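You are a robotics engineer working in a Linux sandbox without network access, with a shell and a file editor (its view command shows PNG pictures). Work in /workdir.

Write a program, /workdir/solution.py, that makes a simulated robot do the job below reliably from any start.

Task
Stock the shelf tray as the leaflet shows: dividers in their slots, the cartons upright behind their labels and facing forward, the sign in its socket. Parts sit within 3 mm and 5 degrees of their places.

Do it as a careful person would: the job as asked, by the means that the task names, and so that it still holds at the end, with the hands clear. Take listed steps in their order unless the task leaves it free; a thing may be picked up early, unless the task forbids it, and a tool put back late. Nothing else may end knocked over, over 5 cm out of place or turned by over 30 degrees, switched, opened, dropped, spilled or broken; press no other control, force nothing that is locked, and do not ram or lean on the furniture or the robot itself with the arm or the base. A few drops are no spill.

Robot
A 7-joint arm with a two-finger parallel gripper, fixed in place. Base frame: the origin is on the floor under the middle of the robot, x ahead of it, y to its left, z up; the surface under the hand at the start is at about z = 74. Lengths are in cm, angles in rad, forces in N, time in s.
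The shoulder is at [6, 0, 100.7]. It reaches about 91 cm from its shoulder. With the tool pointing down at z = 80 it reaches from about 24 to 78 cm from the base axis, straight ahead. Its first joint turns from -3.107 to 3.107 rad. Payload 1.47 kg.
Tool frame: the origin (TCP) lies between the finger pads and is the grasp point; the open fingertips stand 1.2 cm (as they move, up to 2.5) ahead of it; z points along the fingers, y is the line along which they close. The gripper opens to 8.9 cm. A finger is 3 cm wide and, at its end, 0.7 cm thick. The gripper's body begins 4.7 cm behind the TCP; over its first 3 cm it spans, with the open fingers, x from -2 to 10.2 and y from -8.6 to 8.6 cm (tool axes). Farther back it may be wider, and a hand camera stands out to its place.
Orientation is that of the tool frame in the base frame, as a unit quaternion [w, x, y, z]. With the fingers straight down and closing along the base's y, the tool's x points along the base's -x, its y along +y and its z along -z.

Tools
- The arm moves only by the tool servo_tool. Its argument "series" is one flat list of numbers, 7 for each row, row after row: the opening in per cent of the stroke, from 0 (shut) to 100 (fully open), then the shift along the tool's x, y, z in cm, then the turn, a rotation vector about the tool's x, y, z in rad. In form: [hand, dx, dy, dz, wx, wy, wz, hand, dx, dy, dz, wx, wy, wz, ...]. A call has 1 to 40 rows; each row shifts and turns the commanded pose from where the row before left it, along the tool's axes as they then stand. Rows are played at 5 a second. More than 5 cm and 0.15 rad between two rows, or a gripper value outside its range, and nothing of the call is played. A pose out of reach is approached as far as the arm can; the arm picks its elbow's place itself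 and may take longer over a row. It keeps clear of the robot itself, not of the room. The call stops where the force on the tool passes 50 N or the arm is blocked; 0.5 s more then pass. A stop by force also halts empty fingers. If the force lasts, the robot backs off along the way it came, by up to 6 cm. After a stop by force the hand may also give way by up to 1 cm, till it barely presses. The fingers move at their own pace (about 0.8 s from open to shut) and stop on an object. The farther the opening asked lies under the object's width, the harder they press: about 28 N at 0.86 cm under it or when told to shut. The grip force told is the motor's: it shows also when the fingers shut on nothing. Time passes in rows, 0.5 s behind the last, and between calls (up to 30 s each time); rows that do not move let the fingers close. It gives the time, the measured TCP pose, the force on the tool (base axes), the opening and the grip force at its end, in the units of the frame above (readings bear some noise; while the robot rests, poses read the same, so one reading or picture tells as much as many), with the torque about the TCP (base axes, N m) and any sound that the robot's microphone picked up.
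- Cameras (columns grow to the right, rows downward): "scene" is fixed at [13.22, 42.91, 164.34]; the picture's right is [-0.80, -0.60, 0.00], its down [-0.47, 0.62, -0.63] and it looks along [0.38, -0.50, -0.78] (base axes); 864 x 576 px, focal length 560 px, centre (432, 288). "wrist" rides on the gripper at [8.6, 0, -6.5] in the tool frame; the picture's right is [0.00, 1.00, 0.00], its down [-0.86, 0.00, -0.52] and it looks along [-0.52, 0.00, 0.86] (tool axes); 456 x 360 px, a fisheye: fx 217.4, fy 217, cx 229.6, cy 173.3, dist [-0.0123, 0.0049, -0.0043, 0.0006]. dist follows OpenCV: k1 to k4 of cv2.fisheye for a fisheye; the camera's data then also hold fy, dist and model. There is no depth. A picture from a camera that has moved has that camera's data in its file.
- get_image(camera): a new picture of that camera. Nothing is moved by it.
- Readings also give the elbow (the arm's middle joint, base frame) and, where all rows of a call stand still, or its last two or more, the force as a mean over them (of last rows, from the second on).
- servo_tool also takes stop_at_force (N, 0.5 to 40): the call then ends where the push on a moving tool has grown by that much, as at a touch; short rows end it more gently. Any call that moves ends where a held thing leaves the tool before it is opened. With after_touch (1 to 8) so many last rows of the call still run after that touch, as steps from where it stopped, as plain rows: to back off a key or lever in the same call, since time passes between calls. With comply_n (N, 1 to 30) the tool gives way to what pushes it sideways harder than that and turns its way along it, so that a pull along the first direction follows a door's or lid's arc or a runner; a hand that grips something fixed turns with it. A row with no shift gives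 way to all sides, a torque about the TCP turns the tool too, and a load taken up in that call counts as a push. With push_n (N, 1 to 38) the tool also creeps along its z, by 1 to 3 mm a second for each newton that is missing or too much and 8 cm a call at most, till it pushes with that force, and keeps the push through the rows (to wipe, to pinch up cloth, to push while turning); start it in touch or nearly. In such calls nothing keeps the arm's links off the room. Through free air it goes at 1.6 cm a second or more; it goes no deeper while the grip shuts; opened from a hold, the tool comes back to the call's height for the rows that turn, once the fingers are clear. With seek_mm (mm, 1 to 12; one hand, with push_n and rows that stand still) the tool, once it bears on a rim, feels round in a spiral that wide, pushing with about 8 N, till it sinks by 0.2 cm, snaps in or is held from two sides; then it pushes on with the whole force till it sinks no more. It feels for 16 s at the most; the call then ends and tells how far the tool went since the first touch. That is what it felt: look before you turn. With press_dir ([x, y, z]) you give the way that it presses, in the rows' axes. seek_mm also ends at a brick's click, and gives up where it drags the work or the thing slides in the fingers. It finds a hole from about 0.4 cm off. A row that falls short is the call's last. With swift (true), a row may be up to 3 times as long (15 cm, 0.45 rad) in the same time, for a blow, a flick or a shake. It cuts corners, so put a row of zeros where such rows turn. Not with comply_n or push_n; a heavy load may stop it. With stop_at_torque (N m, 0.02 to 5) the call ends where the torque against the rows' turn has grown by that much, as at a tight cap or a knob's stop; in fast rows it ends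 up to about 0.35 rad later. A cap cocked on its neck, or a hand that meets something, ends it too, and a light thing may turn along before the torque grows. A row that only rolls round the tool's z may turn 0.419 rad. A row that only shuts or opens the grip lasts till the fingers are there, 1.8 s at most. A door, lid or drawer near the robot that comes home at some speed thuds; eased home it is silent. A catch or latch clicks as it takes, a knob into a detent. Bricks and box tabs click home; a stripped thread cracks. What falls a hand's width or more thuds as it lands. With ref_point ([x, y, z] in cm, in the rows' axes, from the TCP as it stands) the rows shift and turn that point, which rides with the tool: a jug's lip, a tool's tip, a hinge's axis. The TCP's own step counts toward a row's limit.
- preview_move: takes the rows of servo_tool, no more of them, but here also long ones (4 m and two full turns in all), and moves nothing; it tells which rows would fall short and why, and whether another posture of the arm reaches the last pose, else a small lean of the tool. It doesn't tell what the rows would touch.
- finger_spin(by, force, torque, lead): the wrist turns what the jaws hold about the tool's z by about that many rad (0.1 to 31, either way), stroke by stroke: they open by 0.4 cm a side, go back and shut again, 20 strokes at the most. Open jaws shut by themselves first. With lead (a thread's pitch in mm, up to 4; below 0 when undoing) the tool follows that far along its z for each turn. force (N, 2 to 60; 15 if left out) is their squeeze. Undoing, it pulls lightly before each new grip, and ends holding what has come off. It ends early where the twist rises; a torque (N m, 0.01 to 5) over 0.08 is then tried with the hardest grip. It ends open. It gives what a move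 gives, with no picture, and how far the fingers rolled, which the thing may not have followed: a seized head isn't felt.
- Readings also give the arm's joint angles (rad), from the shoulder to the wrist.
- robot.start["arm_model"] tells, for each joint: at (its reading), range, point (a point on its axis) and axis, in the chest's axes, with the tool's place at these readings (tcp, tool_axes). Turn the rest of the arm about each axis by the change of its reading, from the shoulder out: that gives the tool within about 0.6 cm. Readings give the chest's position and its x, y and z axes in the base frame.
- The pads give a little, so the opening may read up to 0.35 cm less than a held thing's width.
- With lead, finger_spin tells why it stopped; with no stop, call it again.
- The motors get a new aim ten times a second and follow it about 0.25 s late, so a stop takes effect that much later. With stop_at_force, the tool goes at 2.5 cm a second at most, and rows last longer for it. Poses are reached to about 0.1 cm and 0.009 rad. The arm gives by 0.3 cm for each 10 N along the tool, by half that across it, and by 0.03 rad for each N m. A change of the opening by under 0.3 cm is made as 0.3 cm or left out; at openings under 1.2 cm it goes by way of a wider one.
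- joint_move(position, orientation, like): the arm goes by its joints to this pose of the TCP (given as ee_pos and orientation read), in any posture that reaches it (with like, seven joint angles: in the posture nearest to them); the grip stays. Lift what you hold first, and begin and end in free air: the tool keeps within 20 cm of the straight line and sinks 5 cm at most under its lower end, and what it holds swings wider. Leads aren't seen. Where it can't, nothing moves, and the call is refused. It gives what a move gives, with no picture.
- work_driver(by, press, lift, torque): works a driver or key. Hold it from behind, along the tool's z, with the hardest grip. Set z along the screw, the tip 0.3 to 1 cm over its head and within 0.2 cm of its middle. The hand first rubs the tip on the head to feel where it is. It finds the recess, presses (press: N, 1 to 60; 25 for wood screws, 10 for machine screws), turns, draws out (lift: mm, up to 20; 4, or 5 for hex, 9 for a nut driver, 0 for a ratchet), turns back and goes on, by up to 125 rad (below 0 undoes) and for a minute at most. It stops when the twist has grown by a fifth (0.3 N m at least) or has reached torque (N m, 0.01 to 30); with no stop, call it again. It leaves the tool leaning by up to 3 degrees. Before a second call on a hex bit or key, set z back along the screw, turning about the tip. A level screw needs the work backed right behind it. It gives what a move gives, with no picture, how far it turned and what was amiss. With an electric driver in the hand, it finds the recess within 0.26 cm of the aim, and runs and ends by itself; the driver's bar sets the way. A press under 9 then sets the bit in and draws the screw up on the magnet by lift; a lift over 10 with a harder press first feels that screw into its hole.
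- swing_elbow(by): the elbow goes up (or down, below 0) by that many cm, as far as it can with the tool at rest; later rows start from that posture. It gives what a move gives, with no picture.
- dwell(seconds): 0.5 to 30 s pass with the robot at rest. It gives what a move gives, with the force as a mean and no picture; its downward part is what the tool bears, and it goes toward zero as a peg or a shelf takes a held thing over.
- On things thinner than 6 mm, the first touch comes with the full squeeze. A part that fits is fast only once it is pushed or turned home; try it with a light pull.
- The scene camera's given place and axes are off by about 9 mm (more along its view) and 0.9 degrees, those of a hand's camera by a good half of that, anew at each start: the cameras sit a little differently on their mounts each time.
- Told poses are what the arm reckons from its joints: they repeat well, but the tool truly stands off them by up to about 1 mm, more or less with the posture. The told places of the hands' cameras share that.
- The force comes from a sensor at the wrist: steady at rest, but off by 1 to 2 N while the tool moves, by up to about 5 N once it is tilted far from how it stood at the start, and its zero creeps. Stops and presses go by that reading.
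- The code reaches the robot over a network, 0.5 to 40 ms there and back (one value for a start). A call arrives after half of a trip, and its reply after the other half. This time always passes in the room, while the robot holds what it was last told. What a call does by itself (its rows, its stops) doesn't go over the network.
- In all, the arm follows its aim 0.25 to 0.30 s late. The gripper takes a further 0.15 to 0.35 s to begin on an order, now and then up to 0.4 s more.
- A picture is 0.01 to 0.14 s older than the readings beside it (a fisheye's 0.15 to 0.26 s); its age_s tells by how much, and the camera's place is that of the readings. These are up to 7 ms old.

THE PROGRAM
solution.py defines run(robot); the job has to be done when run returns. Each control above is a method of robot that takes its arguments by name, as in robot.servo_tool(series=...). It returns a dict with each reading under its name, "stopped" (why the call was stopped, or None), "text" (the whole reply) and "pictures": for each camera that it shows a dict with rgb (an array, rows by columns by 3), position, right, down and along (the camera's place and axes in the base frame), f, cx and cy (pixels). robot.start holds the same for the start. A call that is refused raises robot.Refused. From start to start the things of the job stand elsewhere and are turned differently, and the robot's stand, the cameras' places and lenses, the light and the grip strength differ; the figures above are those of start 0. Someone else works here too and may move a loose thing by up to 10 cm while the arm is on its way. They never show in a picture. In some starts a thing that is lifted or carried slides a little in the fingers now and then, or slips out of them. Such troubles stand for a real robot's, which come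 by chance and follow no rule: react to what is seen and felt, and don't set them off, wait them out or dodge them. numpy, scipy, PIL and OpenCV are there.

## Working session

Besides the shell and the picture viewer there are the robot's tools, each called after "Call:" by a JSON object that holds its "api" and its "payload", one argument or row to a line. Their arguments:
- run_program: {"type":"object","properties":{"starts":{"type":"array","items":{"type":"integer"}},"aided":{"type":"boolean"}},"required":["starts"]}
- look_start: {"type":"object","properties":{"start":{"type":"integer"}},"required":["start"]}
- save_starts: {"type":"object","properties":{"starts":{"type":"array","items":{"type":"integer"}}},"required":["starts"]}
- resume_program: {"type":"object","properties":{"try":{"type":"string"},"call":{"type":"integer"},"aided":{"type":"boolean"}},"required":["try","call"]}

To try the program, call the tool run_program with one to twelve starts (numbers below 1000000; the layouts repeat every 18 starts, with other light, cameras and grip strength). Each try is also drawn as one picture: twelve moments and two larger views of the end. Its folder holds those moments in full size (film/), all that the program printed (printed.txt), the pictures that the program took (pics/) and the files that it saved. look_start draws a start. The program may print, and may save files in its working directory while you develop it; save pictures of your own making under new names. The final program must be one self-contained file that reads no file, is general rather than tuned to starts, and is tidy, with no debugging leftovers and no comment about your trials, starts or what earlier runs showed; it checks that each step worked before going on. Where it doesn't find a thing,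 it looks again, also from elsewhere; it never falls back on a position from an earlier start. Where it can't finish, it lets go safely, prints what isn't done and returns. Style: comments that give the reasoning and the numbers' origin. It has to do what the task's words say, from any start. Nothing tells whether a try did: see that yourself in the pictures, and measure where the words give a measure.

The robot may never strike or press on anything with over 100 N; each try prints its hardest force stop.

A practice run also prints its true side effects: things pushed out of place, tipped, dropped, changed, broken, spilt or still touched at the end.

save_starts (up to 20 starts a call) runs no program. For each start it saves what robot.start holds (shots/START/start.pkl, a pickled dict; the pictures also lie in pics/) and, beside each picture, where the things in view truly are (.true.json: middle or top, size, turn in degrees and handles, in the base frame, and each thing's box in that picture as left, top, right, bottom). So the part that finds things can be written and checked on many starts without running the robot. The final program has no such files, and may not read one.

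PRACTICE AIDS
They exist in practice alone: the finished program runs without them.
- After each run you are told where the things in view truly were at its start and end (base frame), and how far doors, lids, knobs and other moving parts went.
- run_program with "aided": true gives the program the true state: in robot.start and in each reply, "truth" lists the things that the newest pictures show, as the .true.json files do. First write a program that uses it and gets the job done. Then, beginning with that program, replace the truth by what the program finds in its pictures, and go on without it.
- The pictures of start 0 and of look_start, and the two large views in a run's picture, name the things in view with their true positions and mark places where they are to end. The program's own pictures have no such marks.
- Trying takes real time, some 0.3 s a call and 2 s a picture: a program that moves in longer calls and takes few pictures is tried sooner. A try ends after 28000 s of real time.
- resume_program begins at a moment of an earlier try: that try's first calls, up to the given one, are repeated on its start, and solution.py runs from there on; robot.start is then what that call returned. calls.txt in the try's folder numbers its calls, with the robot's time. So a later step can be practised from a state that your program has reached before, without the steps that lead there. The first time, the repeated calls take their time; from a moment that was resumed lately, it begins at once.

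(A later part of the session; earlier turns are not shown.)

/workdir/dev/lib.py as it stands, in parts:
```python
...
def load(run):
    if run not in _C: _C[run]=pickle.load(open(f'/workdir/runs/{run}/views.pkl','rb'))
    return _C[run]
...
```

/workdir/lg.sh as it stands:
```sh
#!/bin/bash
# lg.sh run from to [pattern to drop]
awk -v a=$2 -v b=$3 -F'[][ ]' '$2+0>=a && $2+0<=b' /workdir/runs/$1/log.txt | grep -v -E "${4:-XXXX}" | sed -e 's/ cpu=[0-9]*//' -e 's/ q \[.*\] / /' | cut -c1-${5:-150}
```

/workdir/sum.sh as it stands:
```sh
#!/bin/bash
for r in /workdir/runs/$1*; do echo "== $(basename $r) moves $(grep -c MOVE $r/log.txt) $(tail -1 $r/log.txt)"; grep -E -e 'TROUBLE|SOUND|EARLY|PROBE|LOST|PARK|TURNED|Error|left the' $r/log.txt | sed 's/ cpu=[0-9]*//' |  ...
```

```bash
cd /workdir && cat > dev/qs.py <<'E'
import re,sys,glob,numpy as np
np.set_printoptions(precision=2,suppress=True,linewidth=170)
for r in sorted(glob.glob(f'/workdir/runs/{sys.argv[1]}*')):
    Q=np.array([[float(x) for x in m.split()] for m in re.findall(r' q \[([^\]]*)\]',open(r+'/log.txt').read())])
    print(r[-11:],'min',Q.min(0),'max',Q.max(0))
E
python dev/qs.py 01[012]; grep -n -E 'MOVE|swing' runs/012_start15/log.txt | cut -c1-190 | head -60
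```

```text
010_start10 min [-0.55 -1.   -1.82  1.08 -0.54  0.05 -2.7 ] max [1.32 0.86 0.7  2.76 0.3  1.35 2.71]
/010_start4 min [-0.69 -0.5  -1.1   1.16 -0.64  0.18 -2.55] max [1.04 0.83 0.52 2.76 0.49 1.38 2.5 ]
/010_start6 min [-0.63 -0.5  -1.13  1.16 -0.43  0.4  -2.51] max [1.05 0.85 0.7  2.7  0.43 1.39 2.5 ]
/010_start7 min [-0.46 -0.54 -0.54  1.13 -0.43  0.4  -2.45] max [0.56 0.7  0.73 2.77 0.21 1.35 2.74]
/010_start8 min [-1.6  -0.56 -0.41  0.99 -0.45  0.41 -2.64] max [0.9  0.95 1.28 2.75 0.65 1.71 2.72]
/010_start9 min [-0.62 -0.47 -1.1   0.92 -0.51  0.   -2.32] max [0.97 1.04 0.88 2.65 1.19 1.58 2.74]
011_start11 min [-0.89 -0.51 -0.96  1.   -0.44  0.18 -2.71] max [0.87 0.88 0.44 2.48 0.58 1.52 2.64]
011_start12 min [-0.56 -0.43 -0.76  0.89 -0.57  0.06 -2.4 ] max [0.74 0.99 0.61 2.79 1.32 1.45 2.83]
011_start13 min [-0.61 -0.49 -0.93  1.04 -0.57  0.21 -2.5 ] max [1.01 0.88 0.54 2.58 1.23 1.44 2.52]
011_start14 min [-1.46 -0.49 -0.82  1.08 -0.63  0.11 -2.7 ] max [0.7  0.99 0.86 2.91 1.59 1.72 2.48]
011_start15 min [-1.3  -0.5  -0.86  0.74 -0.44  0.34 -2.6 ] max [1.04 0.95 1.11 2.72 1.   1.76 2.65]
011_start16 min [-0.47 -0.54 -1.08  1.08 -0.69  0.4  -2.63] max [1.05 0.93 0.59 2.68 0.54 1.43 2.54]
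011_start17 min [-0.59 -0.43 -0.9   0.97 -0.33  0.17 -2.59] max [0.85 0.99 0.61 2.66 0.87 1.49 2.78]
012_start12 min [-1.   -0.45 -0.74  1.02 -0.56  0.04 -2.46] max [0.73 1.02 0.75 2.79 1.08 1.42 2.91]
012_start13 min [-0.45 -0.34 -0.42  2.06 -0.28  0.4  -2.55] max [0.41 0.23 0.41 2.56 0.26 1.24 2.6 ]
012_start14 min [-0.88 -0.61 -1.17  1.09 -0.75  0.11 -2.72] max [1.7  0.99 0.75 2.93 1.53 1.71 2.4 ]
012_start15 min [-3.02 -0.85 -0.95  0.32 -0.89 -0.09 -2.81] max [1.05 1.38 2.86 2.83 2.41 2.23 2.67]
/012_start7 min [-0.58 -0.54 -0.59  0.99 -0.68  0.27 -2.44] max [0.76 0.99 0.6  2.77 0.37 1.41 2.79]
/012_start9 min [-0.55 -0.47 -1.1   0.99 -0.51  0.21 -2.38] max [0.98 1.03 0.91 2.73 1.2  1.67 2.66]
48:[61 t=122 cpu=41] MOVE divider (35.91,-26.23,74.00 y-0.9 l0.0) -> (0.00,6.40,0.60 y0.0 l0.0) cost 0.00 open 3.4 grasp (0.00,0.00,5.39 y0.0 l0.0)
77:[86 t=172 cpu=42] MOVE divider (40.70,21.95,74.00 y-2.9 l0.0) -> (0.00,0.00,0.60 y180.0 l0.0) cost 0.00 open 3.4 grasp (-0.00,-0.00,5.39 y180.0 l0.0)
99:[105 t=217 cpu=42] MOVE divider (38.00,30.37,74.00 y-6.6 l0.0) -> (0.00,-6.40,0.60 y0.0 l0.0) cost 0.00 open 3.4 grasp (0.00,0.00,5.39 y0.0 l0.0)
132:[134 t=264 cpu=43] MOVE divider (36.39,14.08,74.00 y12.9 l0.0) -> (0.00,-12.80,0.60 y0.0 l0.0) cost 0.00 open 3.4 grasp (0.00,0.00,5.39 y0.0 l0.0)
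154:[153 t=297 cpu=43] MOVE divider (35.57,-32.98,74.00 y5.2 l0.0) -> (0.00,12.80,0.60 y0.0 l0.0) cost 1.36 open 3.4 grasp (-2.23,0.00,5.37 y0.0 l12.0)
178:[174 t=335 cpu=45] MOVE multivitamin carton (52.73,14.58,74.00 y5.5 l0.0) -> (5.00,9.60,0.60 y0.0 l0.0) cost 0.00 open 6.7 grasp (0.00,0.00,10.23 y0.0 l0.0)
202:[193 t=368 cpu=45] MOVE multivitamin carton (67.32,37.33,74.00 y30.0 l0.0) -> (-5.00,9.60,0.60 y0.0 l0.0) cost 0.18 open 6.7 grasp (-0.19,0.00,10.21 y0.0 l12.0)
229:[215 t=407 cpu=47] MOVE multivitamin carton (59.98,-27.09,74.00 y165.8 l0.0) -> (0.00,9.60,0.60 y0.0 l0.0) cost 4.59 open 6.7 grasp (0.38,0.00,11.75 y-0.0 l24.0)
253:[235 t=457 cpu=48] MOVE ascorbic acid carton (52.61,34.55,74.00 y48.5 l0.0) -> (5.00,3.20,0.60 y0.0 l0.0) cost 0.00 open 6.6 grasp (0.00,0.00,10.64 y0.0 l0.0)
278:[255 t=496 cpu=49] MOVE ascorbic acid carton (51.39,-25.88,74.00 y0.1 l0.0) -> (-5.00,3.20,0.60 y0.0 l0.0) cost 0.00 open 6.6 grasp (0.00,0.00,10.64 y0.0 l0.0)
303:[275 t=531 cpu=49] MOVE ascorbic acid carton (55.79,-1.41,74.60 y1.5 l0.0) -> (5.00,3.20,0.60 y0.0 l0.0) cost 0.20 open 6.6 grasp (0.00,-0.00,10.64 y-90.0 l0.0)
327:[294 t=566 cpu=52] MOVE ascorbic acid carton (67.93,-33.66,74.00 y66.0 l0.0) -> PARK(60.00,-27.50,74.00 y90.0 l0.0) cost 0.18 open 6.6 grasp (0.00,0.20,10.62 y-90.0 l12.0)
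353:[316 t=600 cpu=52] MOVE ascorbic acid carton (60.08,-27.34,74.00 y90.6 l0.0) -> (0.00,3.20,0.60 y0.0 l0.0) cost 0.00 open 6.6 grasp (0.00,0.00,10.64 y0.0 l0.0)
378:[336 t=640 cpu=52] MOVE ascorbic acid carton (50.75,-1.44,74.60 y0.9 l0.0) -> (0.00,3.20,0.60 y0.0 l0.0) cost 2.34 open 4.8 grasp (0.00,0.00,10.64 y0.0 l0.0)
406:[359 t=674 cpu=55] MOVE cough syrup carton (53.13,24.44,74.00 y95.6 l0.0) -> (4.93,-3.20,0.60 y0.0 l0.0) cost 0.20 open 6.9 grasp (0.00,-0.00,9.91 y-90.0 l0.0)
449:[409 t=747 cpu=62] MOVE cough syrup carton (53.07,24.45,74.00 y96.7 l0.0) -> (4.93,-3.20,0.60 y0.0 l0.0) cost 0.20 open 6.9 grasp (0.00,-0.00,9.91 y-90.0 l0.0)
492:[459 t=827 cpu=68] MOVE cough syrup carton (53.12,24.46,74.00 y95.8 l0.0) -> (4.93,-3.20,0.60 y0.0 l0.0) cost 0.20 open 6.9 grasp (0.00,-0.00,9.91 y-90.0 l0.0)
516:[478 t=874 cpu=70] MOVE cough syrup carton (60.11,-43.65,74.00 y-72.5 l0.0) -> (-4.93,-3.20,0.60 y0.0 l0.0) cost 0.37 open 6.9 grasp (0.00,-0.19,9.89 y-90.0 l12.0)
546:[503 t=918 cpu=72] MOVE cough syrup carton (68.49,-44.65,74.00 y7.5 l0.0) -> (0.00,-3.20,0.60 y0.0 l0.0) cost 5.14 open 6.9 grasp (-0.53,0.00,11.33 y0.0 l36.0)
564:[525 t=952 cpu=72]    swing [29.1, 35.14, 103.08] [ 0.4  -0.36  0.51  2.21  0.21  1.12 -0.17] None
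590:[554 t=992 cpu=78] MOVE cough syrup carton (68.54,-44.68,74.00 y8.2 l0.0) -> (0.00,-3.20,0.60 y0.0 l0.0) cost 5.14 open 6.9 grasp (-0.53,0.00,11.33 y0.0 l36.0)
616:[576 t=1040 cpu=79] MOVE allergy syrup carton (61.92,17.26,74.00 y19.6 l0.0) -> (4.98,-9.60,0.60 y0.0 l0.0) cost 0.20 open 6.8 grasp (0.00,-0.00,9.92 y-90.0 l0.0)
619:[579 t=1049 cpu=79]    swing [61.88, 17.29, 90.02] [-2.52 -0.47  2.75  1.65  0.2   1.06  1.4 ] None
642:[597 t=1081 cpu=80] MOVE allergy syrup carton (66.31,25.41,74.00 y-25.6 l0.0) -> (-4.98,-9.60,0.60 y0.0 l0.0) cost 0.20 open 6.8 grasp (0.00,-0.00,9.92 y-90.0 l0.0)
645:[600 t=1087 cpu=80]    swing [66.41, 25.29, 89.95] [-2.62 -0.72  2.95  1.22  0.13  1.21  2.35] None
671:[622 t=1123 cpu=80] MOVE allergy syrup carton (49.78,-37.43,74.00 y-13.5 l0.0) -> (-0.00,-9.60,0.60 y0.0 l0.0) cost 0.25 open 6.8 grasp (0.00,0.00,9.92 y0.0 l0.0)
674:[625 t=1129 cpu=80]    swing [49.73, -37.44, 89.98] [-3.02 -0.7   2.06  1.65  0.65  1.2  -0.87] None
685:[633 t=1145 cpu=80]    swing [44.95, -40.19, 103.02] [-2.04 -0.26  1.2   2.2   0.52  0.46 -0.38] None
691:[641 t=1155 cpu=80]    swing [62.0, -1.88, 102.98] [-1.13 -0.19  1.07  2.21  0.37  0.43 -0.26] None
698:[651 t=1166 cpu=80]    swing [35.23, 30.29, 103.05] [ 0.13 -0.38  0.59  2.2   0.24  1.12 -0.2 ] None
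736:[693 t=1239 cpu=97] MOVE allergy syrup carton (46.66,-35.68,76.33 y69.9 l89.9) -> PARK(50.00,-32.50,74.00 y30.0 l0.0) cost 6.13 open 6.8 grasp (0.80,0.00,9.46 y-0.0 l60.0)
797:[753 t=1348 cpu=98]    swing [32.74, -32.34, 102.97] [-0.18 -0.38 -0.61  2.2  -0.25  1.14  0.2 ] None
815:[770 t=1375 cpu=102] MOVE sign (41.08,-41.35,74.00 y14.8 l0.0) -> (10.85,0.00,0.60 y180.0 l0.0) cost 0.20 open 2.6 grasp (-0.00,0.00,15.66 y90.0 l0.0)
```

```bash
cd /workdir && sed -n '590,622p' runs/012_start15/log.txt | sed 's/ cpu=[0-9]*//; s/ f \[[^]]*\]//' | cut -c1-170; sed -n '736,765p' runs/012_start15/log.txt | sed 's/ cpu=[0-9]*//; s/ f \[[^]]*\]//' | cut -c1-170; python - <<'E'
import pickle
d=pickle.load(open('/workdir/runs/012_start15/views.pkl','rb'))['start']
print(d['arm_model'])
E
```

```text
[554 t=992] MOVE cough syrup carton (68.54,-44.68,74.00 y8.2 l0.0) -> (0.00,-3.20,0.60 y0.0 l0.0) cost 5.14 open 6.9 grasp (-0.53,0.00,11.33 y0.0 l36.0)
[555 t=997]    servo 1  [48.87, -3.14, 96.1] g 6.89 0.1 q [-0.19 -0.01  0.07  2.05  0.1   1.25 -2.61]  
[556 t=1006]    servo 38  [64.46, -45.25, 90.13] g 6.89 0.0 q [-0.63  0.78 -0.22  1.27  0.88  0.88 -1.41]  
[558 t=1007]   view 118
[558 t=1007]   settle cough 0.58 (68.40,-44.70,74.00 y7.1 l0.0) err[-0.    0.1   0.05 -0.94]
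[558 t=1007]   print 0.96 0.0 
[559 t=1008]    servo 3  [65.5, -45.0, 88.48] g 6.89 0.0 q [-0.61  0.81 -0.21  1.27  0.9   0.83 -1.4 ]  
[560 t=1012]    servo 20 F [67.83, -44.69, 85.25] g 6.89 0.0 q [-0.61  0.92 -0.19  1.18  0.9   0.79 -1.39]  
[561 t=1014]    servo 1  [67.84, -44.72, 85.28] g 4.67 23.8 q [-0.61  0.92 -0.19  1.18  0.9   0.79 -1.39]  
[562 t=1019]    servo 26  [50.36, -8.11, 99.92] g 4.67 23.9 q [-0.26 -0.43  0.07  2.62  0.41  0.36 -0.53]  
[564 t=1020]   view 119
[565 t=1021]    servo 1  [50.37, -8.11, 99.95] g 4.67 24.0 q [-0.26 -0.43  0.07  2.62  0.41  0.37 -0.53]  
[566 t=1030]    servo 39 F [50.24, -8.02, 86.92] g 4.67 24.1 q [ 0.52 -0.07 -0.54  2.57  1.57 -0.02 -1.6 ]  
[567 t=1030]    servo 1  [50.27, -8.02, 87.12] g 4.67 23.9 q [ 0.52 -0.07 -0.53  2.58  1.52 -0.02 -1.56]  
[568 t=1031]    servo 1  [50.39, -8.13, 87.16] g 4.67 23.9 q [ 0.52 -0.07 -0.53  2.58  1.51 -0.02 -1.55]  
[569 t=1032]    servo 1  [50.36, -8.11, 87.16] g 4.67 23.8 q [ 0.52 -0.07 -0.53  2.58  1.51 -0.02 -1.55]  
[570 t=1033]    servo 1  [50.36, -8.11, 87.15] g 4.67 24.6 q [ 0.52 -0.07 -0.53  2.58  1.51 -0.02 -1.55]  
[571 t=1033]    servo 1  [50.43, -8.01, 87.13] g 4.67 24.3 q [ 0.52 -0.07 -0.53  2.58  1.51 -0.02 -1.55]  
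[572 t=1036]    servo 8 F [50.56, -8.07, 85.88] g 4.67 24.0 q [ 0.52 -0.01 -0.54  2.52  1.76  0.01 -1.79] stopped in row 8: the force on the tool changed by as much as wa
[572 t=1036]   lowered [ 0.14  0.03 -0.  ]
[573 t=1037]    servo 1  [50.52, -8.1, 85.89] g 5.36 0.1 q [ 0.51 -0.01 -0.54  2.53  1.76  0.01 -1.78]  
[574 t=1039]    servo 6  [46.32, -8.12, 91.49] g 5.36 0.1 q [-0.09 -0.38 -0.03  2.83  0.76  0.09 -0.86]  
[576 t=1040]   view 120
[576 t=1040]   settle cough 0.69 (50.99,-7.93,74.60 y0.8 l0.0) err[-0.01  0.17  0.05  0.84]
[576 t=1040]   print 0.96 0.0 
[576 t=1040]   placed (2, array([0.03, 0.16]))
[576 t=1040] MOVE allergy syrup carton (61.92,17.26,74.00 y19.6 l0.0) -> (4.98,-9.60,0.60 y0.0 l0.0) cost 0.20 open 6.8 grasp (0.00,-0.00,9.92 y-90.0 l0.0)
[577 t=1042]    servo 1  [46.34, -8.14, 91.5] g 6.77 0.0 q [-0.09 -0.38 -0.03  2.83  0.76  0.09 -0.86]  
[578 t=1048]    servo 25  [61.85, 17.21, 89.98] g 6.77 0.1 q [-2.11 -0.66  2.19  1.62  0.58  1.17  1.17]  
[579 t=1049]    swing [61.88, 17.29, 90.02] [-2.52 -0.47  2.75  1.65  0.2   1.06  1.4 ] None
[581 t=1050]   view 121
[581 t=1050]   settle aller 0.66 (62.01,17.23,74.00 y19.8 l0.0) 
[581 t=1050]   print 0.97 21.0 
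[693 t=1239] MOVE allergy syrup carton (46.66,-35.68,76.33 y69.9 l89.9) -> PARK(50.00,-32.50,74.00 y30.0 l0.0) cost 6.13 open 6.8 grasp (0.80,0.00,9.46 y-0.0 l60.0)
[694 t=1251]    servo 1  [51.21, -35.24, 96.04] g 6.77 0.1 q [-1.29  0.45  0.7   1.58 -0.12  1.21 -1.56]  
[695 t=1258]    servo 33  [36.18, -27.95, 83.27] g 6.77 0.1 q [-1.26 -0.04  0.73  2.66  1.56 -0.02 -1.47]  
[697 t=1259]   view 147
[697 t=1259]   settle aller 0.97 (46.65,-35.62,76.33 y69.8 l89.9) err[ -0.08   0.12   0.02 105.76]
[697 t=1259]   print 0.97 0.0 
[698 t=1260]    servo 3  [36.96, -28.48, 81.65] g 6.77 0.0 q [-1.12  0.1   0.57  2.5   2.06 -0.09 -2.03]  
[699 t=1266]    servo 25 F [39.02, -29.94, 77.28] g 6.77 0.0 q [-0.66  0.29  0.04  2.33  2.41 -0.02 -2.42]  
[700 t=1267]    servo 1  [39.02, -29.95, 77.3] g 4.61 25.2 q [-0.67  0.28  0.04  2.33  2.41 -0.02 -2.41]  
[701 t=1277]    servo 40  [49.81, -31.78, 97.58] g 4.61 25.1 q [-0.45  0.82  0.21  0.97 -0.75  2.06 -0.78]  
[702 t=1280]    servo 13  [50.91, -31.9, 88.59] g 4.61 24.8 q [-0.41  0.98  0.22  1.04 -0.88  1.97 -0.73]  
[704 t=1281]   view 148
[705 t=1282]    servo 1  [50.92, -31.88, 88.7] g 4.61 25.0 q [-0.41  0.97  0.22  1.04 -0.88  1.98 -0.73]  
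[706 t=1282]    servo 1  [50.95, -31.93, 88.74] g 4.61 24.8 q [-0.41  0.98  0.22  1.03 -0.89  1.98 -0.72]  
[707 t=1287]    servo 22 F [50.8, -32.0, 84.32] g 4.61 25.2 q [-0.41  1.03  0.21  1.05 -0.87  1.92 -0.67]  
[708 t=1288]    servo 1  [50.81, -31.99, 84.36] g 4.61 25.2 q [-0.41  1.03  0.21  1.05 -0.87  1.92 -0.67]  
[709 t=1289]    servo 1  [50.81, -31.99, 84.36] g 4.61 24.7 q [-0.41  1.03  0.21  1.05 -0.87  1.92 -0.67]  
[710 t=1290]    servo 1  [50.95, -32.02, 84.47] g 4.61 25.2 q [-0.41  1.04  0.21  1.04 -0.87  1.92 -0.68]  
[711 t=1290]    servo 1  [50.89, -31.93, 84.39] g 4.61 24.7 q [-0.41  1.04  0.21  1.05 -0.87  1.92 -0.68]  
[712 t=1291]    servo 1  [50.9, -31.95, 84.41] g 4.61 24.7 q [-0.41  1.04  0.21  1.05 -0.87  1.92 -0.68]  
[713 t=1293]    servo 7 F [50.86, -32.07, 83.76] g 4.61 24.8 q [-0.41  1.05  0.21  1.04 -0.87  1.91 -0.67] stopped in row 7: the force on the tool changed by as much as w
[713 t=1293]   lowered [-0.05 -0.02  0.26]
[714 t=1294]    servo 1  [50.86, -32.07, 83.76] g 6.83 0.0 q [-0.41  1.05  0.21  1.04 -0.87  1.91 -0.67]  
[715 t=1296]    servo 7  [55.68, -29.06, 86.81] g 6.83 0.2 q [-0.24  1.38  0.11  0.37 -0.88  2.16 -0.92]  
[715 t=1296] TROUBLE the arm stopped: fell short ['0.72']
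[716 t=1298]    servo 40  [55.46, -29.12, 93.66] g 6.83 0.2 q [-0.22  1.28  0.03  0.35 -0.86  2.22 -1.02]  
[716 t=1298] TROUBLE the arm stopped: fell short ['0.72']
[717 t=1300]    servo 40  [55.23, -29.02, 97.0] g 6.83 0.1 q [-0.18  1.26 -0.17  0.32 -0.73  2.23 -1.1 ]  
[717 t=1300] TROUBLE the arm stopped: fell short ['0.72']
[718 t=1301]    servo 40  [54.98, -28.97, 98.92] g 6.83 0.1 q [-0.16  1.19 -0.23  0.41 -0.68  2.21 -1.12]  
{'at': [0.60057, 0.02478, 0.05533, 1.86698, -0.0014, 1.24931, -2.48517], 'range': [[-3.05433, 3.05433], [-2.02458, 2.05949], [-3.05433, 3.05433], [-0.05236, 3.15905], [-3.05433, 3.05433], [-1.65806, 3.10669], [-3.05433, 3.05433]], 'point': [[6.0, 0.0, 0.0], [6.0, 0.0, 0.0], [6.6, 0.41, 29.29], [10.76, 3.61, 29.16], [38.45, 24.93, 25.71], [38.45, 24.93, 25.71], [44.48, 29.57, 16.02]], 'axis': [[0.0, 0.0, 1.0], [-0.5651, 0.825, 0.0], [0.0204, 0.014, 0.9997], [-0.6099, 0.7925, 0.0014], [0.7518, 0.5791, -0.3154], [-0.6102, 0.7922, 0.0], [0.0004, 0.0003, -1.0]], 'slides': [False, False, False, False, False, False, False], 'tcp': [44.48, 29.57, 1.04], 'tool_axes': [[-1.0, 0.0002, -0.0004], [0.0002, 1.0, 0.0003], [0.0004, 0.0003, -1.0]]}
```

```bash
cd /workdir && ./sum.sh 012 9 | grep -E '==|EARLY|PROBE' | cut -c1-170; ./lg.sh 012_start15 105 134 'XXX' 170; sed -n '112,122p' runs/012_start15/calls.txt | cut -c1-200
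```

```text
== 012_start12 moves 20 [612 t=1103 cpu=58] END
[100 t=203]   EARLY False [-0.05 -0.02  2.48] ['0.41', '0.88'] err[-0.13 -0.   -0.02  0.34]
[102 t=206]   PROBE [0.3 0.1 3.8] [  1. -32.   2.] -> [-1.   -0.02  0.  ]
[133 t=260]   EARLY False [-0.13 -0.03  2.49] ['0.41', '0.86'] err[ 0.09  0.01 -0.01  0.69]
[135 t=263]   PROBE [-0.8 -0.3  4.7] [  3. -36.  -1.] -> [-0.99 -0.11  0.  ]
[140 t=267]   EARLY False [0.2  0.04 2.45] ['0.47', '0.93'] err[-0.11 -0.05 -0.05  0.23]
[142 t=269]   PROBE [0.  0.  0.1] [1. 0. 0.] -> [-0.01 -1.    0.  ]
[147 t=274]   EARLY False [-0.    0.12  2.5 ] ['0.37', '0.90'] err[ 0.06  0.05 -0.    0.11]
[149 t=276]   PROBE [-3.7  0.1  6.9] [  3.  -6. -11.] -> [-1.    0.03  0.  ]
[155 t=282]   EARLY False [0.33 0.12 2.37] ['0.30', '0.94'] err[-0.14  0.06 -0.03  0.34]
== 012_start13 moves 1 [68 t=148 cpu=41] END
== 012_start14 moves 22 [616 t=1133 cpu=72] END
[123 t=249]   EARLY False [ 0.03 -0.1   2.16] ['0.41', '0.82'] err[-0.04  0.1  -0.14  0.47]
[125 t=252]   PROBE [0.8 2.6 0.8] [ 13.  11. -18.] -> [0.29 0.96 0.  ]
[131 t=257]   EARLY False [-0.06 -0.16  2.37] ['0.46', '0.89'] err[-0.05  0.08 -0.03  0.68]
[133 t=259]   PROBE [ 0.  -0.9  0.3] [ -2.   4. -11.] -> [ 0. -1.  0.]
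[137 t=263]   EARLY False [-0.04  0.02  2.41] ['0.44', '0.90'] err[-0.07  0.09 -0.09  0.57]
[139 t=265]   PROBE [-0.2  1.9  4. ] [  9.  31. -16.] -> [-0.1   0.99  0.  ]
== 012_start15 moves 25 [841 t=1494 cpu=107] END
[78 t=161]   EARLY False [ 0.01 -0.01  2.34] ['0.25', '0.87'] err[-0.09  0.    0.04  0.23]
[80 t=163]   PROBE [-0.6 -2.1 -0.4] [-15.   6. -10.] -> [-0.27 -0.96  0.  ]
[122 t=249]   EARLY False [ 0.03 -0.1   2.23] ['0.42', '0.20'] err[-0.1  -0.08 -0.07  0.  ]
[124 t=251]   PROBE [ 0.5 -3.3  0. ] [-11.   9. -19.] -> [ 0.15 -0.99  0.  ]
== 012_start7 moves 18 [525 t=961 cpu=58] END
[80 t=175]   EARLY False [-0.06  0.05  2.3 ] ['0.42', '0.82'] err[ 0.07 -0.07  0.   -0.12]
[82 t=177]   PROBE [-0.7 -2.5  1.1] [-11.  -6. -10.] -> [-0.27 -0.96  0.  ]
[173 t=332]   EARLY False [-0.06  0.12  2.26] ['0.52', '0.94'] err[-0.03 -0.06  0.06  0.1 ]
[175 t=334]   PROBE [ 0.1 -3.4  1.1] [-12. -11. -23.] -> [ 0.03 -1.    0.  ]
[366 t=699]   EARLY False [-0.01 -0.02 10.71] ['0.45', '0.79'] err[ 0.18 -0.03 -0.04  0.34]
[368 t=702]   PROBE [-0.3 -0.4  4.9] [ 7. 15.  0.] -> [ 0.72 -0.69  0.  ]
[458 t=873]   EARLY False [-0.08  0.18  1.49] ['0.59', '0.71'] 
== 012_start9 moves 20 [540 t=1025 cpu=61] END
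[80 t=173]   EARLY False [-0.05 -0.08  3.79] ['0.52', '0.62'] err[ 0.07 -0.01  1.59  0.  ]
[82 t=175]   PROBE [2.1 1.6 0.5] [ 14. -11.  -4.] -> [0.8  0.61 0.  ]
[89 t=184]   EARLY True [-0.16 -0.07  1.74] ['0.78', '0.50'] err[-0.03 -0.07  1.64 -0.  ]
[105 t=217]   view 26
[105 t=217]   settle divid 0.87 (51.02,-4.82,74.60 y-179.9 l0.0) err[0.12 0.18 0.   0.11]
[105 t=217]   placed (2, array([-0.07, -0.07]))
[105 t=217] MOVE divider (38.00,30.37,74.00 y-6.6 l0.0) -> (0.00,-6.40,0.60 y0.0 l0.0) cost 0.00 open 3.4 grasp (0.00,0.00,5.39 y0.0 l0.0)
[106 t=218]    servo 1  [50.93, -4.88, 86.95] f [-0.5, -0.4, 0.0] g 3.4 0.1  
[107 t=222]    servo 17  [37.82, 30.48, 85.45] f [-0.2, -0.3, 0.1] g 3.4 0.1  
[109 t=223]   view 27
[109 t=223]   settle divid 0.79 (37.99,30.38,74.00 y-6.6 l0.0) err[-0.11  0.18  0.    0.42]
[110 t=224]    servo 3  [37.85, 30.5, 83.41] f [0.1, 0.2, -0.1] g 3.4 0.1  
[111 t=225]    servo 1  [37.89, 30.42, 83.44] f [-0.4, -0.2, -0.4] g 3.4 0.1  
[112 t=230]    servo 21 F [37.93, 30.38, 79.43] f [-0.2, -0.1, 0.2] g 3.4 0.0  
[113 t=231]    servo 1  [37.93, 30.37, 79.42] f [0.0, -0.1, -0.2] g 1.21 24.6  
[114 t=238]    servo 33  [50.99, -11.29, 85.98] f [0.0, 0.1, -0.6] g 1.21 24.8  
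[116 t=239]   view 28
[116 t=239]   trayfit 1 0.85 0.04
[117 t=240]    servo 1  [50.99, -11.28, 86.01] f [0.0, 0.0, -0.7] g 1.21 24.5  
[118 t=244]    servo 14 F [50.95, -11.29, 83.45] f [-0.4, -0.1, -0.5] g 1.21 25.6  
[119 t=246]    servo 1  [50.94, -11.29, 83.44] f [-0.3, 0.0, -0.4] g 1.21 25.3  
[120 t=248]    servo 20 F [50.94, -11.37, 82.25] f [-0.2, -1.0, -0.7] g 1.21 25.0 stopped in row 8: the force on the tool changed by as much as was aske 
[122 t=249]   view 29
[122 t=249]   EARLY False [ 0.03 -0.1   2.23] ['0.42', '0.20'] err[-0.1  -0.08 -0.07  0.  ]
[123 t=250]    servo 3  [50.89, -11.39, 81.88] f [0.1, -3.3, -0.2] g 1.21 24.3  
[124 t=251]    servo 3  [50.93, -11.3, 82.94] f [-0.4, 0.0, -0.2] g 1.21 24.4  
[124 t=251]   PROBE [ 0.5 -3.3  0. ] [-11.   9. -19.] -> [ 0.15 -0.99  0.  ]
[125 t=252]    servo 1  [50.93, -11.31, 82.94] f [-0.7, -0.2, -0.4] g 1.21 24.9  
[126 t=253]    servo 1  [51.0, -11.4, 82.94] f [-0.4, -0.2, -0.4] g 1.21 25.1  
[127 t=254]    servo 1  [50.94, -11.54, 82.93] f [-0.1, 0.2, -0.4] g 1.21 24.9  
[128 t=254]    servo 1  [50.98, -11.37, 83.0] f [-0.2, -0.2, -0.2] g 1.21 24.6  
[129 t=255]    servo 1  [51.01, -11.46, 82.95] f [-0.3, -0.1, -0.4] g 1.21 25.3  
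[130 t=259]    servo 18 F [50.96, -11.44, 80.0] f [-0.2, 0.1, 0.4] g 1.21 24.9 stopped in row 18: the force on the tool changed by as much as was ask 
[130 t=259]   lowered [ 0.04 -0.14 -0.02]
[131 t=261]    servo 1  [50.96, -11.44, 80.0] f [-0.1, -0.2, 0.1] g 3.4 0.0  
[132 t=262]    servo 6  [51.0, -11.53, 87.0] f [-0.4, -0.2, -0.6] g 3.4 0.0  
[134 t=264]   view 30
[134 t=264]   settle divid 0.83 (51.04,-11.28,74.60 y0.3 l0.0) err[-0.06  0.12  0.    0.25]
[134 t=264]   placed (3, array([0.06, 0.01]))
[134 t=264] MOVE divider (36.39,14.08,74.00 y12.9 l0.0) -> (0.00,-12.80,0.60 y0.0 l0.0) cost 0.00 open 3.4 grasp (0.00,0.00,5.39 y0.0 l0.0)
112 229.8 s servo_tool
113 231.1 s servo_tool
114 238.3 s servo_tool
115 239.3 s dwell
116 239.4 s get_image
117 240.2 s servo_tool
118 244.3 s servo_tool
119 245.8 s servo_tool
120 248.0 s servo_tool
121 249.0 s dwell
122 249.0 s get_image
```

```bash
cd /workdir && cp solution.py dev/solution_012.py && cat > solution.py <<'E'
def run(robot):
    s = robot.start
    print(s['ee_pos'], s['ft_force'], s['grip_width'])
    hand = 100 * 0.3 / 8.9
    r = robot.servo_tool(series=[hand, 0, 0, 0, 0, 0, 0] * 3, push_n=8, seek_mm=4)
    print(r['text'][:900], '|', r['stopped'])
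    r = robot.servo_tool(series=[hand, 0, 0, 0, 0, 0, 0] * 3)
    print(r['t'], r['ee_pos'], r['ft_force'], r['orientation'])
E
```

```text
(no output)
```

Call:
{"api": "resume_program", "payload": {
  "try": "012_start12",
  "call": 100
}}

```text
start 12: the program ran to its end; ended at 208 s after 2 calls; force stops 0; side effects: st divider is still touched; picture: runs/013_start12/film.png
truly, at the start (base frame, cm): shelf divider middle [37.8, 25.5, 77.0], turned -101.0 degrees; shelf divider middle [38.5, 31.1, 77.0], turned -91.0 degrees; shelf divider middle [38.5, 35.7, 77.0], turned -90.0 degrees; shelf divider middle [38.8, -16.2, 77.0], turned -103.0 degrees; shelf divider middle [38.6, -21.7, 77.0], turned -89.0 degrees; multivitamin carton middle [59.9, -17.8, 79.5], turned 88.0 degrees; multivitamin carton middle [51.2, 31.6, 79.5], turned -86.0 degrees; multivitamin carton middle [70.9, 44.7, 79.5], turned -57.0 degrees; ascorbic acid carton middle [58.7, 44.6, 79.7], turned -54.0 degrees; ascorbic acid carton middle [59.2, -29.0, 79.7], turned -6.0 degrees; ascorbic acid carton middle [51.7, -14.7, 79.7], turned -110.0 degrees; cough syrup carton middle [44.1, 40.9, 79.3], turned 12.0 degrees; cough syrup carton middle [70.5, -30.3, 79.3], turned -108.0 degrees; cough syrup carton middle [48.6, -39.2, 79.3], turned 8.0 degrees; allergy syrup carton middle [67.5, 34.5, 79.3], turned -116.0 degrees; allergy syrup carton middle [49.5, -30.5, 79.3], turned -97.0 degrees
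truly, at the end (base frame, cm): shelf divider middle [51.0, 17.8, 77.6], turned -90.0 degrees; shelf divider middle [38.5, 31.1, 77.0], turned -91.0 degrees; shelf divider middle [51.5, 11.5, 78.9], turned 90.0 degrees; shelf divider middle [38.8, -16.2, 77.0], turned -103.0 degrees; shelf divider middle [38.6, -21.7, 77.0], turned -89.0 degrees; multivitamin carton middle [59.9, -17.8, 79.5], turned 88.0 degrees; multivitamin carton middle [51.2, 31.6, 79.5], turned -86.0 degrees; multivitamin carton middle [70.9, 44.7, 79.5], turned -57.0 degrees; ascorbic acid carton middle [58.7, 44.6, 79.7], turned -54.0 degrees; ascorbic acid carton middle [59.2, -29.0, 79.7], turned -6.0 degrees; ascorbic acid carton middle [51.7, -14.7, 79.7], turned -110.0 degrees; cough syrup carton middle [44.1, 40.9, 79.3], turned 12.0 degrees; cough syrup carton middle [70.5, -30.3, 79.3], turned -108.0 degrees; cough syrup carton middle [48.6, -39.2, 79.3], turned 8.0 degrees; allergy syrup carton middle [67.5, 34.5, 79.3], turned -116.0 degrees; allergy syrup carton middle [49.5, -30.5, 79.3], turned -97.0 degrees
[51.18, 11.38, 82.52] [-0.1, -0.1, 0.0] 1.2
t: 207.0
ee_pos: [51.15, 11.46, 81.21]
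orientation: [0.001, 0.999, 0.002, 0.053]
ft_force: [-0.4, -0.1, 0.4]
mean force: [-1.44, -0.32, 4.89]
ft_torque: [0.02, -0.05, 0.01]
grip_width: 1.2
grip_force: 24.4
joint angles: [-0.145, 0.199, 0.394, 2.344, -0.208, 0.52, 0.41]
elbow: [16.69, 0.51, 128.5]
joints allow a turn about the tool's z of: [2.793, -4.014]
the tool went since the first touch: [-0.15, 0.05, -1.15]
chest position: [-0.0, 0.01, 100.7]
chest axes: [[1.0, 0.0, 0.0], [0.0, 1.0, 0.0], [0.0, 0.0, 1.0]]
stopped in row 3: it sank and bears again, or is held from two sides; the commanded pose is now the measured one | stopped in row 3: it sank and bears again, or is held from two sides; the commanded pose is now the measured one
208.1 [51.15, 11.45, 81.21] [-0.5, 0.0, 0.3] [0.001, 0.999, 0.002, 0.053]
```

```bash
cd /workdir && cat > solution.py <<'E'
def run(robot):
    s = robot.start
    print(s['ee_pos'], s['ft_force'], s['grip_width'])
    hand = 100 * max(0, s['grip_width'] - .9) / 8.9
    r = robot.servo_tool(series=[hand, 0, 0, 0, 0, 0, 0] * 3, push_n=12, seek_mm=4, press_dir=[0,0,1])
    print(r['t'], r['ee_pos'], r['mean force'], r.get('the tool went since the first touch'), '|', r['stopped'], list(r))
    r = robot.servo_tool(series=[hand, 0, 0, 0, 0, 0, 0] * 3)
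    print(r['t'], r['ee_pos'], r['ft_force'], r['orientation'])
E
./lg.sh 012_start7 355 380 'XXX' 150; ./lg.sh 012_start9 74 92 'XXX' 150
```

```text
[356 t=679]   view 61
[356 t=679]   settle cough 0.76 (52.50,40.01,74.00 y91.2 l0.0) err[0.   0.11 0.05 0.23]
[356 t=679]   print 0.97 1.1 
[357 t=680]    servo 3  [52.44, 40.02, 88.55] f [0.3, -0.3, 0.2] g 6.84 0.0  
[358 t=685]    servo 21 F [52.5, 40.0, 84.61] f [-0.1, -0.1, 0.2] g 6.84 0.1  
[359 t=687]    servo 1  [52.5, 40.0, 84.63] f [0.4, 0.0, 0.6] g 4.72 22.6  
[360 t=693]    servo 30  [50.94, 6.85, 99.39] f [-0.1, 0.1, -1.4] g 4.72 22.4  
[362 t=694]   view 62
[362 t=694]   trayfit 1 0.90 0.08
[363 t=695]    servo 1  [50.96, 6.89, 99.51] f [0.1, 0.0, -1.4] g 4.72 22.3  
[364 t=698]    servo 40 F [50.97, 6.89, 95.94] f [0.1, -0.5, 0.6] g 4.72 22.1 stopped in row 13: the force on the tool changed by as much as was ask 
[366 t=699]   view 63
[366 t=699]   EARLY False [-0.01 -0.02 10.71] ['0.45', '0.79'] err[ 0.18 -0.03 -0.04  0.34]
[367 t=700]    servo 3  [51.0, 6.88, 95.92] f [-0.1, -0.4, 3.6] g 4.72 22.7  
[368 t=702]    servo 3  [50.89, 6.87, 96.65] f [0.2, 0.0, -1.3] g 4.72 22.8  
[368 t=702]   PROBE [-0.3 -0.4  4.9] [ 7. 15.  0.] -> [ 0.72 -0.69  0.  ]
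[369 t=702]    servo 1  [51.01, 6.72, 96.64] f [-0.1, 0.0, -1.4] g 4.72 22.4  
[370 t=703]    servo 1  [51.07, 6.84, 96.64] f [-0.1, -0.1, -1.4] g 4.72 22.2  
[371 t=711]    servo 39 F [51.13, 6.86, 85.23] f [0.1, -0.3, 0.8] g 4.72 22.3 stopped in row 39: the force on the tool changed by as much as was ask 
[371 t=711]   lowered [ 0.15 -0.03  0.  ]
[372 t=713]    servo 1  [51.13, 6.86, 85.22] f [0.4, -0.2, 0.1] g 5.64 0.0  
[373 t=714]    servo 6  [51.09, 6.82, 92.25] f [0.2, -0.1, 0.3] g 5.64 0.1  
[375 t=715]   view 64
[375 t=715]   settle cough 0.72 (51.00,6.94,74.60 y-0.2 l0.0) err[-0.    0.04  0.05 -0.19]
[375 t=715]   print 0.93 0.0 
[375 t=715]   placed (2, array([0.  , 0.07]))
[375 t=715] MOVE allergy syrup carton (59.68,31.52,74.00 y-24.1 l0.0) -> (4.98,-9.60,0.60 y-0.0 l0.0) cost 0.20 open 6.8 grasp (0.00,-0.00,9.92 y-90.0
[376 t=718]    servo 1  [51.09, 6.81, 92.25] f [0.0, 0.0, 0.2] g 6.77 0.1  
[377 t=724]    servo 27  [59.68, 31.46, 90.01] f [0.3, -0.3, 0.4] g 6.77 0.1  
[379 t=725]   view 65
[379 t=725]   settle aller 0.80 (59.69,31.50,74.00 y-23.4 l0.0) 
[379 t=725]   print 0.96 20.8 
[380 t=726]    servo 3  [59.68, 31.42, 87.97] f [0.1, -0.2, 0.2] g 6.77 0.1  
[74 t=165]   view 21
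[74 t=165]   trayfit 1 0.91 0.05
[75 t=166]    servo 1  [55.87, 17.69, 86.48] f [0.0, -0.1, -0.6] g 1.2 25.5  
[76 t=170]    servo 14 F [55.95, 17.68, 84.01] f [0.8, 1.1, 3.1] g 1.2 24.7  
[77 t=170]    servo 1  [55.91, 17.61, 84.22] f [1.4, 0.7, -0.7] g 1.2 25.2  
[78 t=172]    servo 22 F [55.94, 17.67, 83.95] f [0.6, 0.5, -1.1] g 1.2 24.9 stopped in row 4: the force on the tool changed by as much as was aske 
[80 t=173]   view 22
[80 t=173]   EARLY False [-0.05 -0.08  3.79] ['0.52', '0.62'] err[ 0.07 -0.01  1.59  0.  ]
[81 t=174]    servo 3  [55.93, 17.66, 83.7] f [1.7, 1.7, -0.3] g 1.2 24.3  
[82 t=175]    servo 3  [55.86, 17.65, 84.72] f [-0.4, 0.1, -0.8] g 1.2 25.3  
[82 t=175]   PROBE [2.1 1.6 0.5] [ 14. -11.  -4.] -> [0.8  0.61 0.  ]
[83 t=176]    servo 1  [55.94, 17.78, 84.83] f [-0.2, 0.4, -1.0] g 1.2 24.7  
[84 t=177]    servo 1  [55.94, 17.71, 84.8] f [-0.2, 0.0, -0.9] g 1.2 25.2  
[85 t=178]    servo 1  [56.08, 17.73, 84.78] f [-0.4, 0.1, -0.7] g 1.2 24.9  
[86 t=178]    servo 1  [55.99, 17.77, 84.77] f [-0.5, 0.2, -0.8] g 1.2 24.7  
[87 t=182]    servo 26 F [56.03, 17.75, 81.9] f [-0.3, 0.5, -0.2] g 1.2 25.1 stopped in row 18: the force on the tool changed by as much as was ask 
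[89 t=184]   view 23
[89 t=184]   EARLY True [-0.16 -0.07  1.74] ['0.78', '0.50'] err[-0.03 -0.07  1.64 -0.  ]
[89 t=184]   lowered [-0.17 -0.07  1.75]
[90 t=185]    servo 1  [55.96, 17.7, 81.9] f [-0.3, 0.3, -0.5] g 3.4 0.1  
[91 t=186]    servo 6  [55.95, 17.75, 88.9] f [-0.5, 0.1, -0.5] g 3.4 0.0  
```

Call:
{"api": "resume_program", "payload": {
  "try": "012_start9",
  "call": 89
}}

```text
start 9: the program ran to its end; ended at 200 s after 2 calls; force stops 0; side effects: st divider is still touched; picture: runs/014_start9/film.png
truly, at the start (base frame, cm): shelf divider middle [40.9, 25.1, 77.0], turned -102.0 degrees; shelf divider middle [44.8, 31.0, 77.0], turned -93.0 degrees; shelf divider middle [39.8, 38.8, 77.0], turned -66.0 degrees; shelf divider middle [41.2, -17.1, 77.0], turned -83.0 degrees; shelf divider middle [43.5, -21.1, 77.0], turned -91.0 degrees; multivitamin carton middle [64.2, -18.9, 79.5], turned 87.0 degrees; multivitamin carton middle [57.4, 26.6, 79.5], turned -85.0 degrees; multivitamin carton middle [69.1, 48.3, 79.5], turned -50.0 degrees; ascorbic acid carton middle [55.3, 47.9, 79.7], turned -93.0 degrees; ascorbic acid carton middle [70.8, -26.7, 79.7], turned -6.0 degrees; ascorbic acid carton middle [58.1, -16.1, 79.7], turned -87.0 degrees; cough syrup carton middle [57.5, 36.8, 79.3], turned -31.0 degrees; cough syrup carton middle [63.0, -34.8, 79.3], turned -116.0 degrees; cough syrup carton middle [51.1, -34.6, 79.3], turned -74.0 degrees; allergy syrup carton middle [76.1, 34.6, 79.3], turned -133.0 degrees; allergy syrup carton middle [52.7, -26.8, 79.3], turned 17.0 degrees
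truly, at the end (base frame, cm): shelf divider middle [40.9, 25.1, 77.0], turned -102.0 degrees; shelf divider middle [55.1, 17.4, 77.6], turned 92.0 degrees; shelf divider middle [39.8, 38.8, 77.0], turned -66.0 degrees; shelf divider middle [41.2, -17.1, 77.0], turned -83.0 degrees; shelf divider middle [43.5, -21.1, 77.0], turned -91.0 degrees; multivitamin carton middle [64.2, -18.9, 79.5], turned 87.0 degrees; multivitamin carton middle [57.4, 26.6, 79.5], turned -85.0 degrees; multivitamin carton middle [69.1, 48.3, 79.5], turned -50.0 degrees; ascorbic acid carton middle [55.3, 47.9, 79.7], turned -93.0 degrees; ascorbic acid carton middle [70.8, -26.7, 79.7], turned -6.0 degrees; ascorbic acid carton middle [58.1, -16.1, 79.7], turned -87.0 degrees; cough syrup carton middle [57.5, 36.8, 79.3], turned -31.0 degrees; cough syrup carton middle [63.0, -34.8, 79.3], turned -116.0 degrees; cough syrup carton middle [51.1, -34.6, 79.3], turned -74.0 degrees; allergy syrup carton middle [76.1, 34.6, 79.3], turned -133.0 degrees; allergy syrup carton middle [52.7, -26.8, 79.3], turned 17.0 degrees
[56.04, 17.75, 81.89] [-0.5, 0.5, -0.4] 1.2
198.8 [55.02, 17.36, 81.74] [-0.93, 0.48, 6.84] [-0.97, -0.43, -0.06] | None ['stopped', 'text', 't', 'ee_pos', 'orientation', 'ft_force', 'mean force', 'ft_torque', 'grip_width', 'grip_force', 'joint angles', 'elbow', "joints allow a turn about the tool's z of", 'the tool went since the first touch', 'chest position', 'chest axes', 'pictures']
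199.9 [55.02, 17.35, 81.74] [0.2, 4.6, 9.6] [-0.002, 1.0, 0.014, 0.005]
```

Call:
{"api": "resume_program", "payload": {
  "try": "012_start15",
  "call": 120
}}

```text
start 15: the program ran to its end; ended at 268 s after 2 calls; force stops 0; side effects: st divider is still touched; picture: runs/015_start15/film.png
truly, at the start (base frame, cm): shelf divider middle [36.5, 14.0, 77.0], turned -77.0 degrees; shelf divider middle [40.8, 21.8, 77.0], turned -93.0 degrees; shelf divider middle [38.1, 30.2, 77.0], turned -97.0 degrees; shelf divider middle [35.9, -26.3, 77.0], turned -91.0 degrees; shelf divider middle [35.5, -33.1, 77.0], turned -85.0 degrees; multivitamin carton middle [59.9, -27.3, 79.5], turned 75.0 degrees; multivitamin carton middle [52.8, 14.4, 79.5], turned -85.0 degrees; multivitamin carton middle [67.4, 37.1, 79.5], turned -60.0 degrees; ascorbic acid carton middle [52.7, 34.3, 79.7], turned -41.0 degrees; ascorbic acid carton middle [67.9, -33.9, 79.7], turned -25.0 degrees; ascorbic acid carton middle [51.3, -26.0, 79.7], turned -90.0 degrees; cough syrup carton middle [53.2, 24.2, 79.3], turned 6.0 degrees; cough syrup carton middle [68.4, -44.8, 79.3], turned -82.0 degrees; cough syrup carton middle [60.1, -43.8, 79.3], turned -162.0 degrees; allergy syrup carton middle [66.4, 25.2, 79.3], turned -116.0 degrees; allergy syrup carton middle [49.7, -37.6, 79.3], turned -103.0 degrees
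truly, at the end (base frame, cm): shelf divider middle [36.5, 14.0, 77.0], turned -77.0 degrees; shelf divider middle [50.5, -5.1, 77.6], turned 88.0 degrees; shelf divider middle [50.2, -11.5, 77.6], turned -92.0 degrees; shelf divider middle [50.7, 1.3, 77.6], turned -92.0 degrees; shelf divider middle [35.5, -33.1, 77.0], turned -85.0 degrees; multivitamin carton middle [59.9, -27.3, 79.5], turned 75.0 degrees; multivitamin carton middle [52.8, 14.4, 79.5], turned -85.0 degrees; multivitamin carton middle [67.4, 37.1, 79.5], turned -60.0 degrees; ascorbic acid carton middle [52.7, 34.3, 79.7], turned -41.0 degrees; ascorbic acid carton middle [67.9, -33.9, 79.7], turned -25.0 degrees; ascorbic acid carton middle [51.3, -26.0, 79.7], turned -90.0 degrees; cough syrup carton middle [53.2, 24.2, 79.3], turned 6.0 degrees; cough syrup carton middle [68.4, -44.8, 79.3], turned -82.0 degrees; cough syrup carton middle [60.1, -43.8, 79.3], turned -162.0 degrees; allergy syrup carton middle [66.4, 25.2, 79.3], turned -116.0 degrees; allergy syrup carton middle [49.7, -37.6, 79.3], turned -103.0 degrees
[50.95, -11.36, 82.26] [-0.2, -1.0, -0.7] 1.21
266.5 [50.05, -11.52, 79.92] [-0.54, -1.17, 6.51] [-0.88, -0.14, -0.05] | None ['stopped', 'text', 't', 'ee_pos', 'orientation', 'ft_force', 'mean force', 'ft_torque', 'grip_width', 'grip_force', 'joint angles', 'elbow', "joints allow a turn about the tool's z of", 'the tool went since the first touch', 'chest position', 'chest axes', 'pictures']
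267.7 [50.05, -11.52, 79.92] [4.5, -0.6, 8.0] [-0.004, 1.0, -0.018, 0.0]
```

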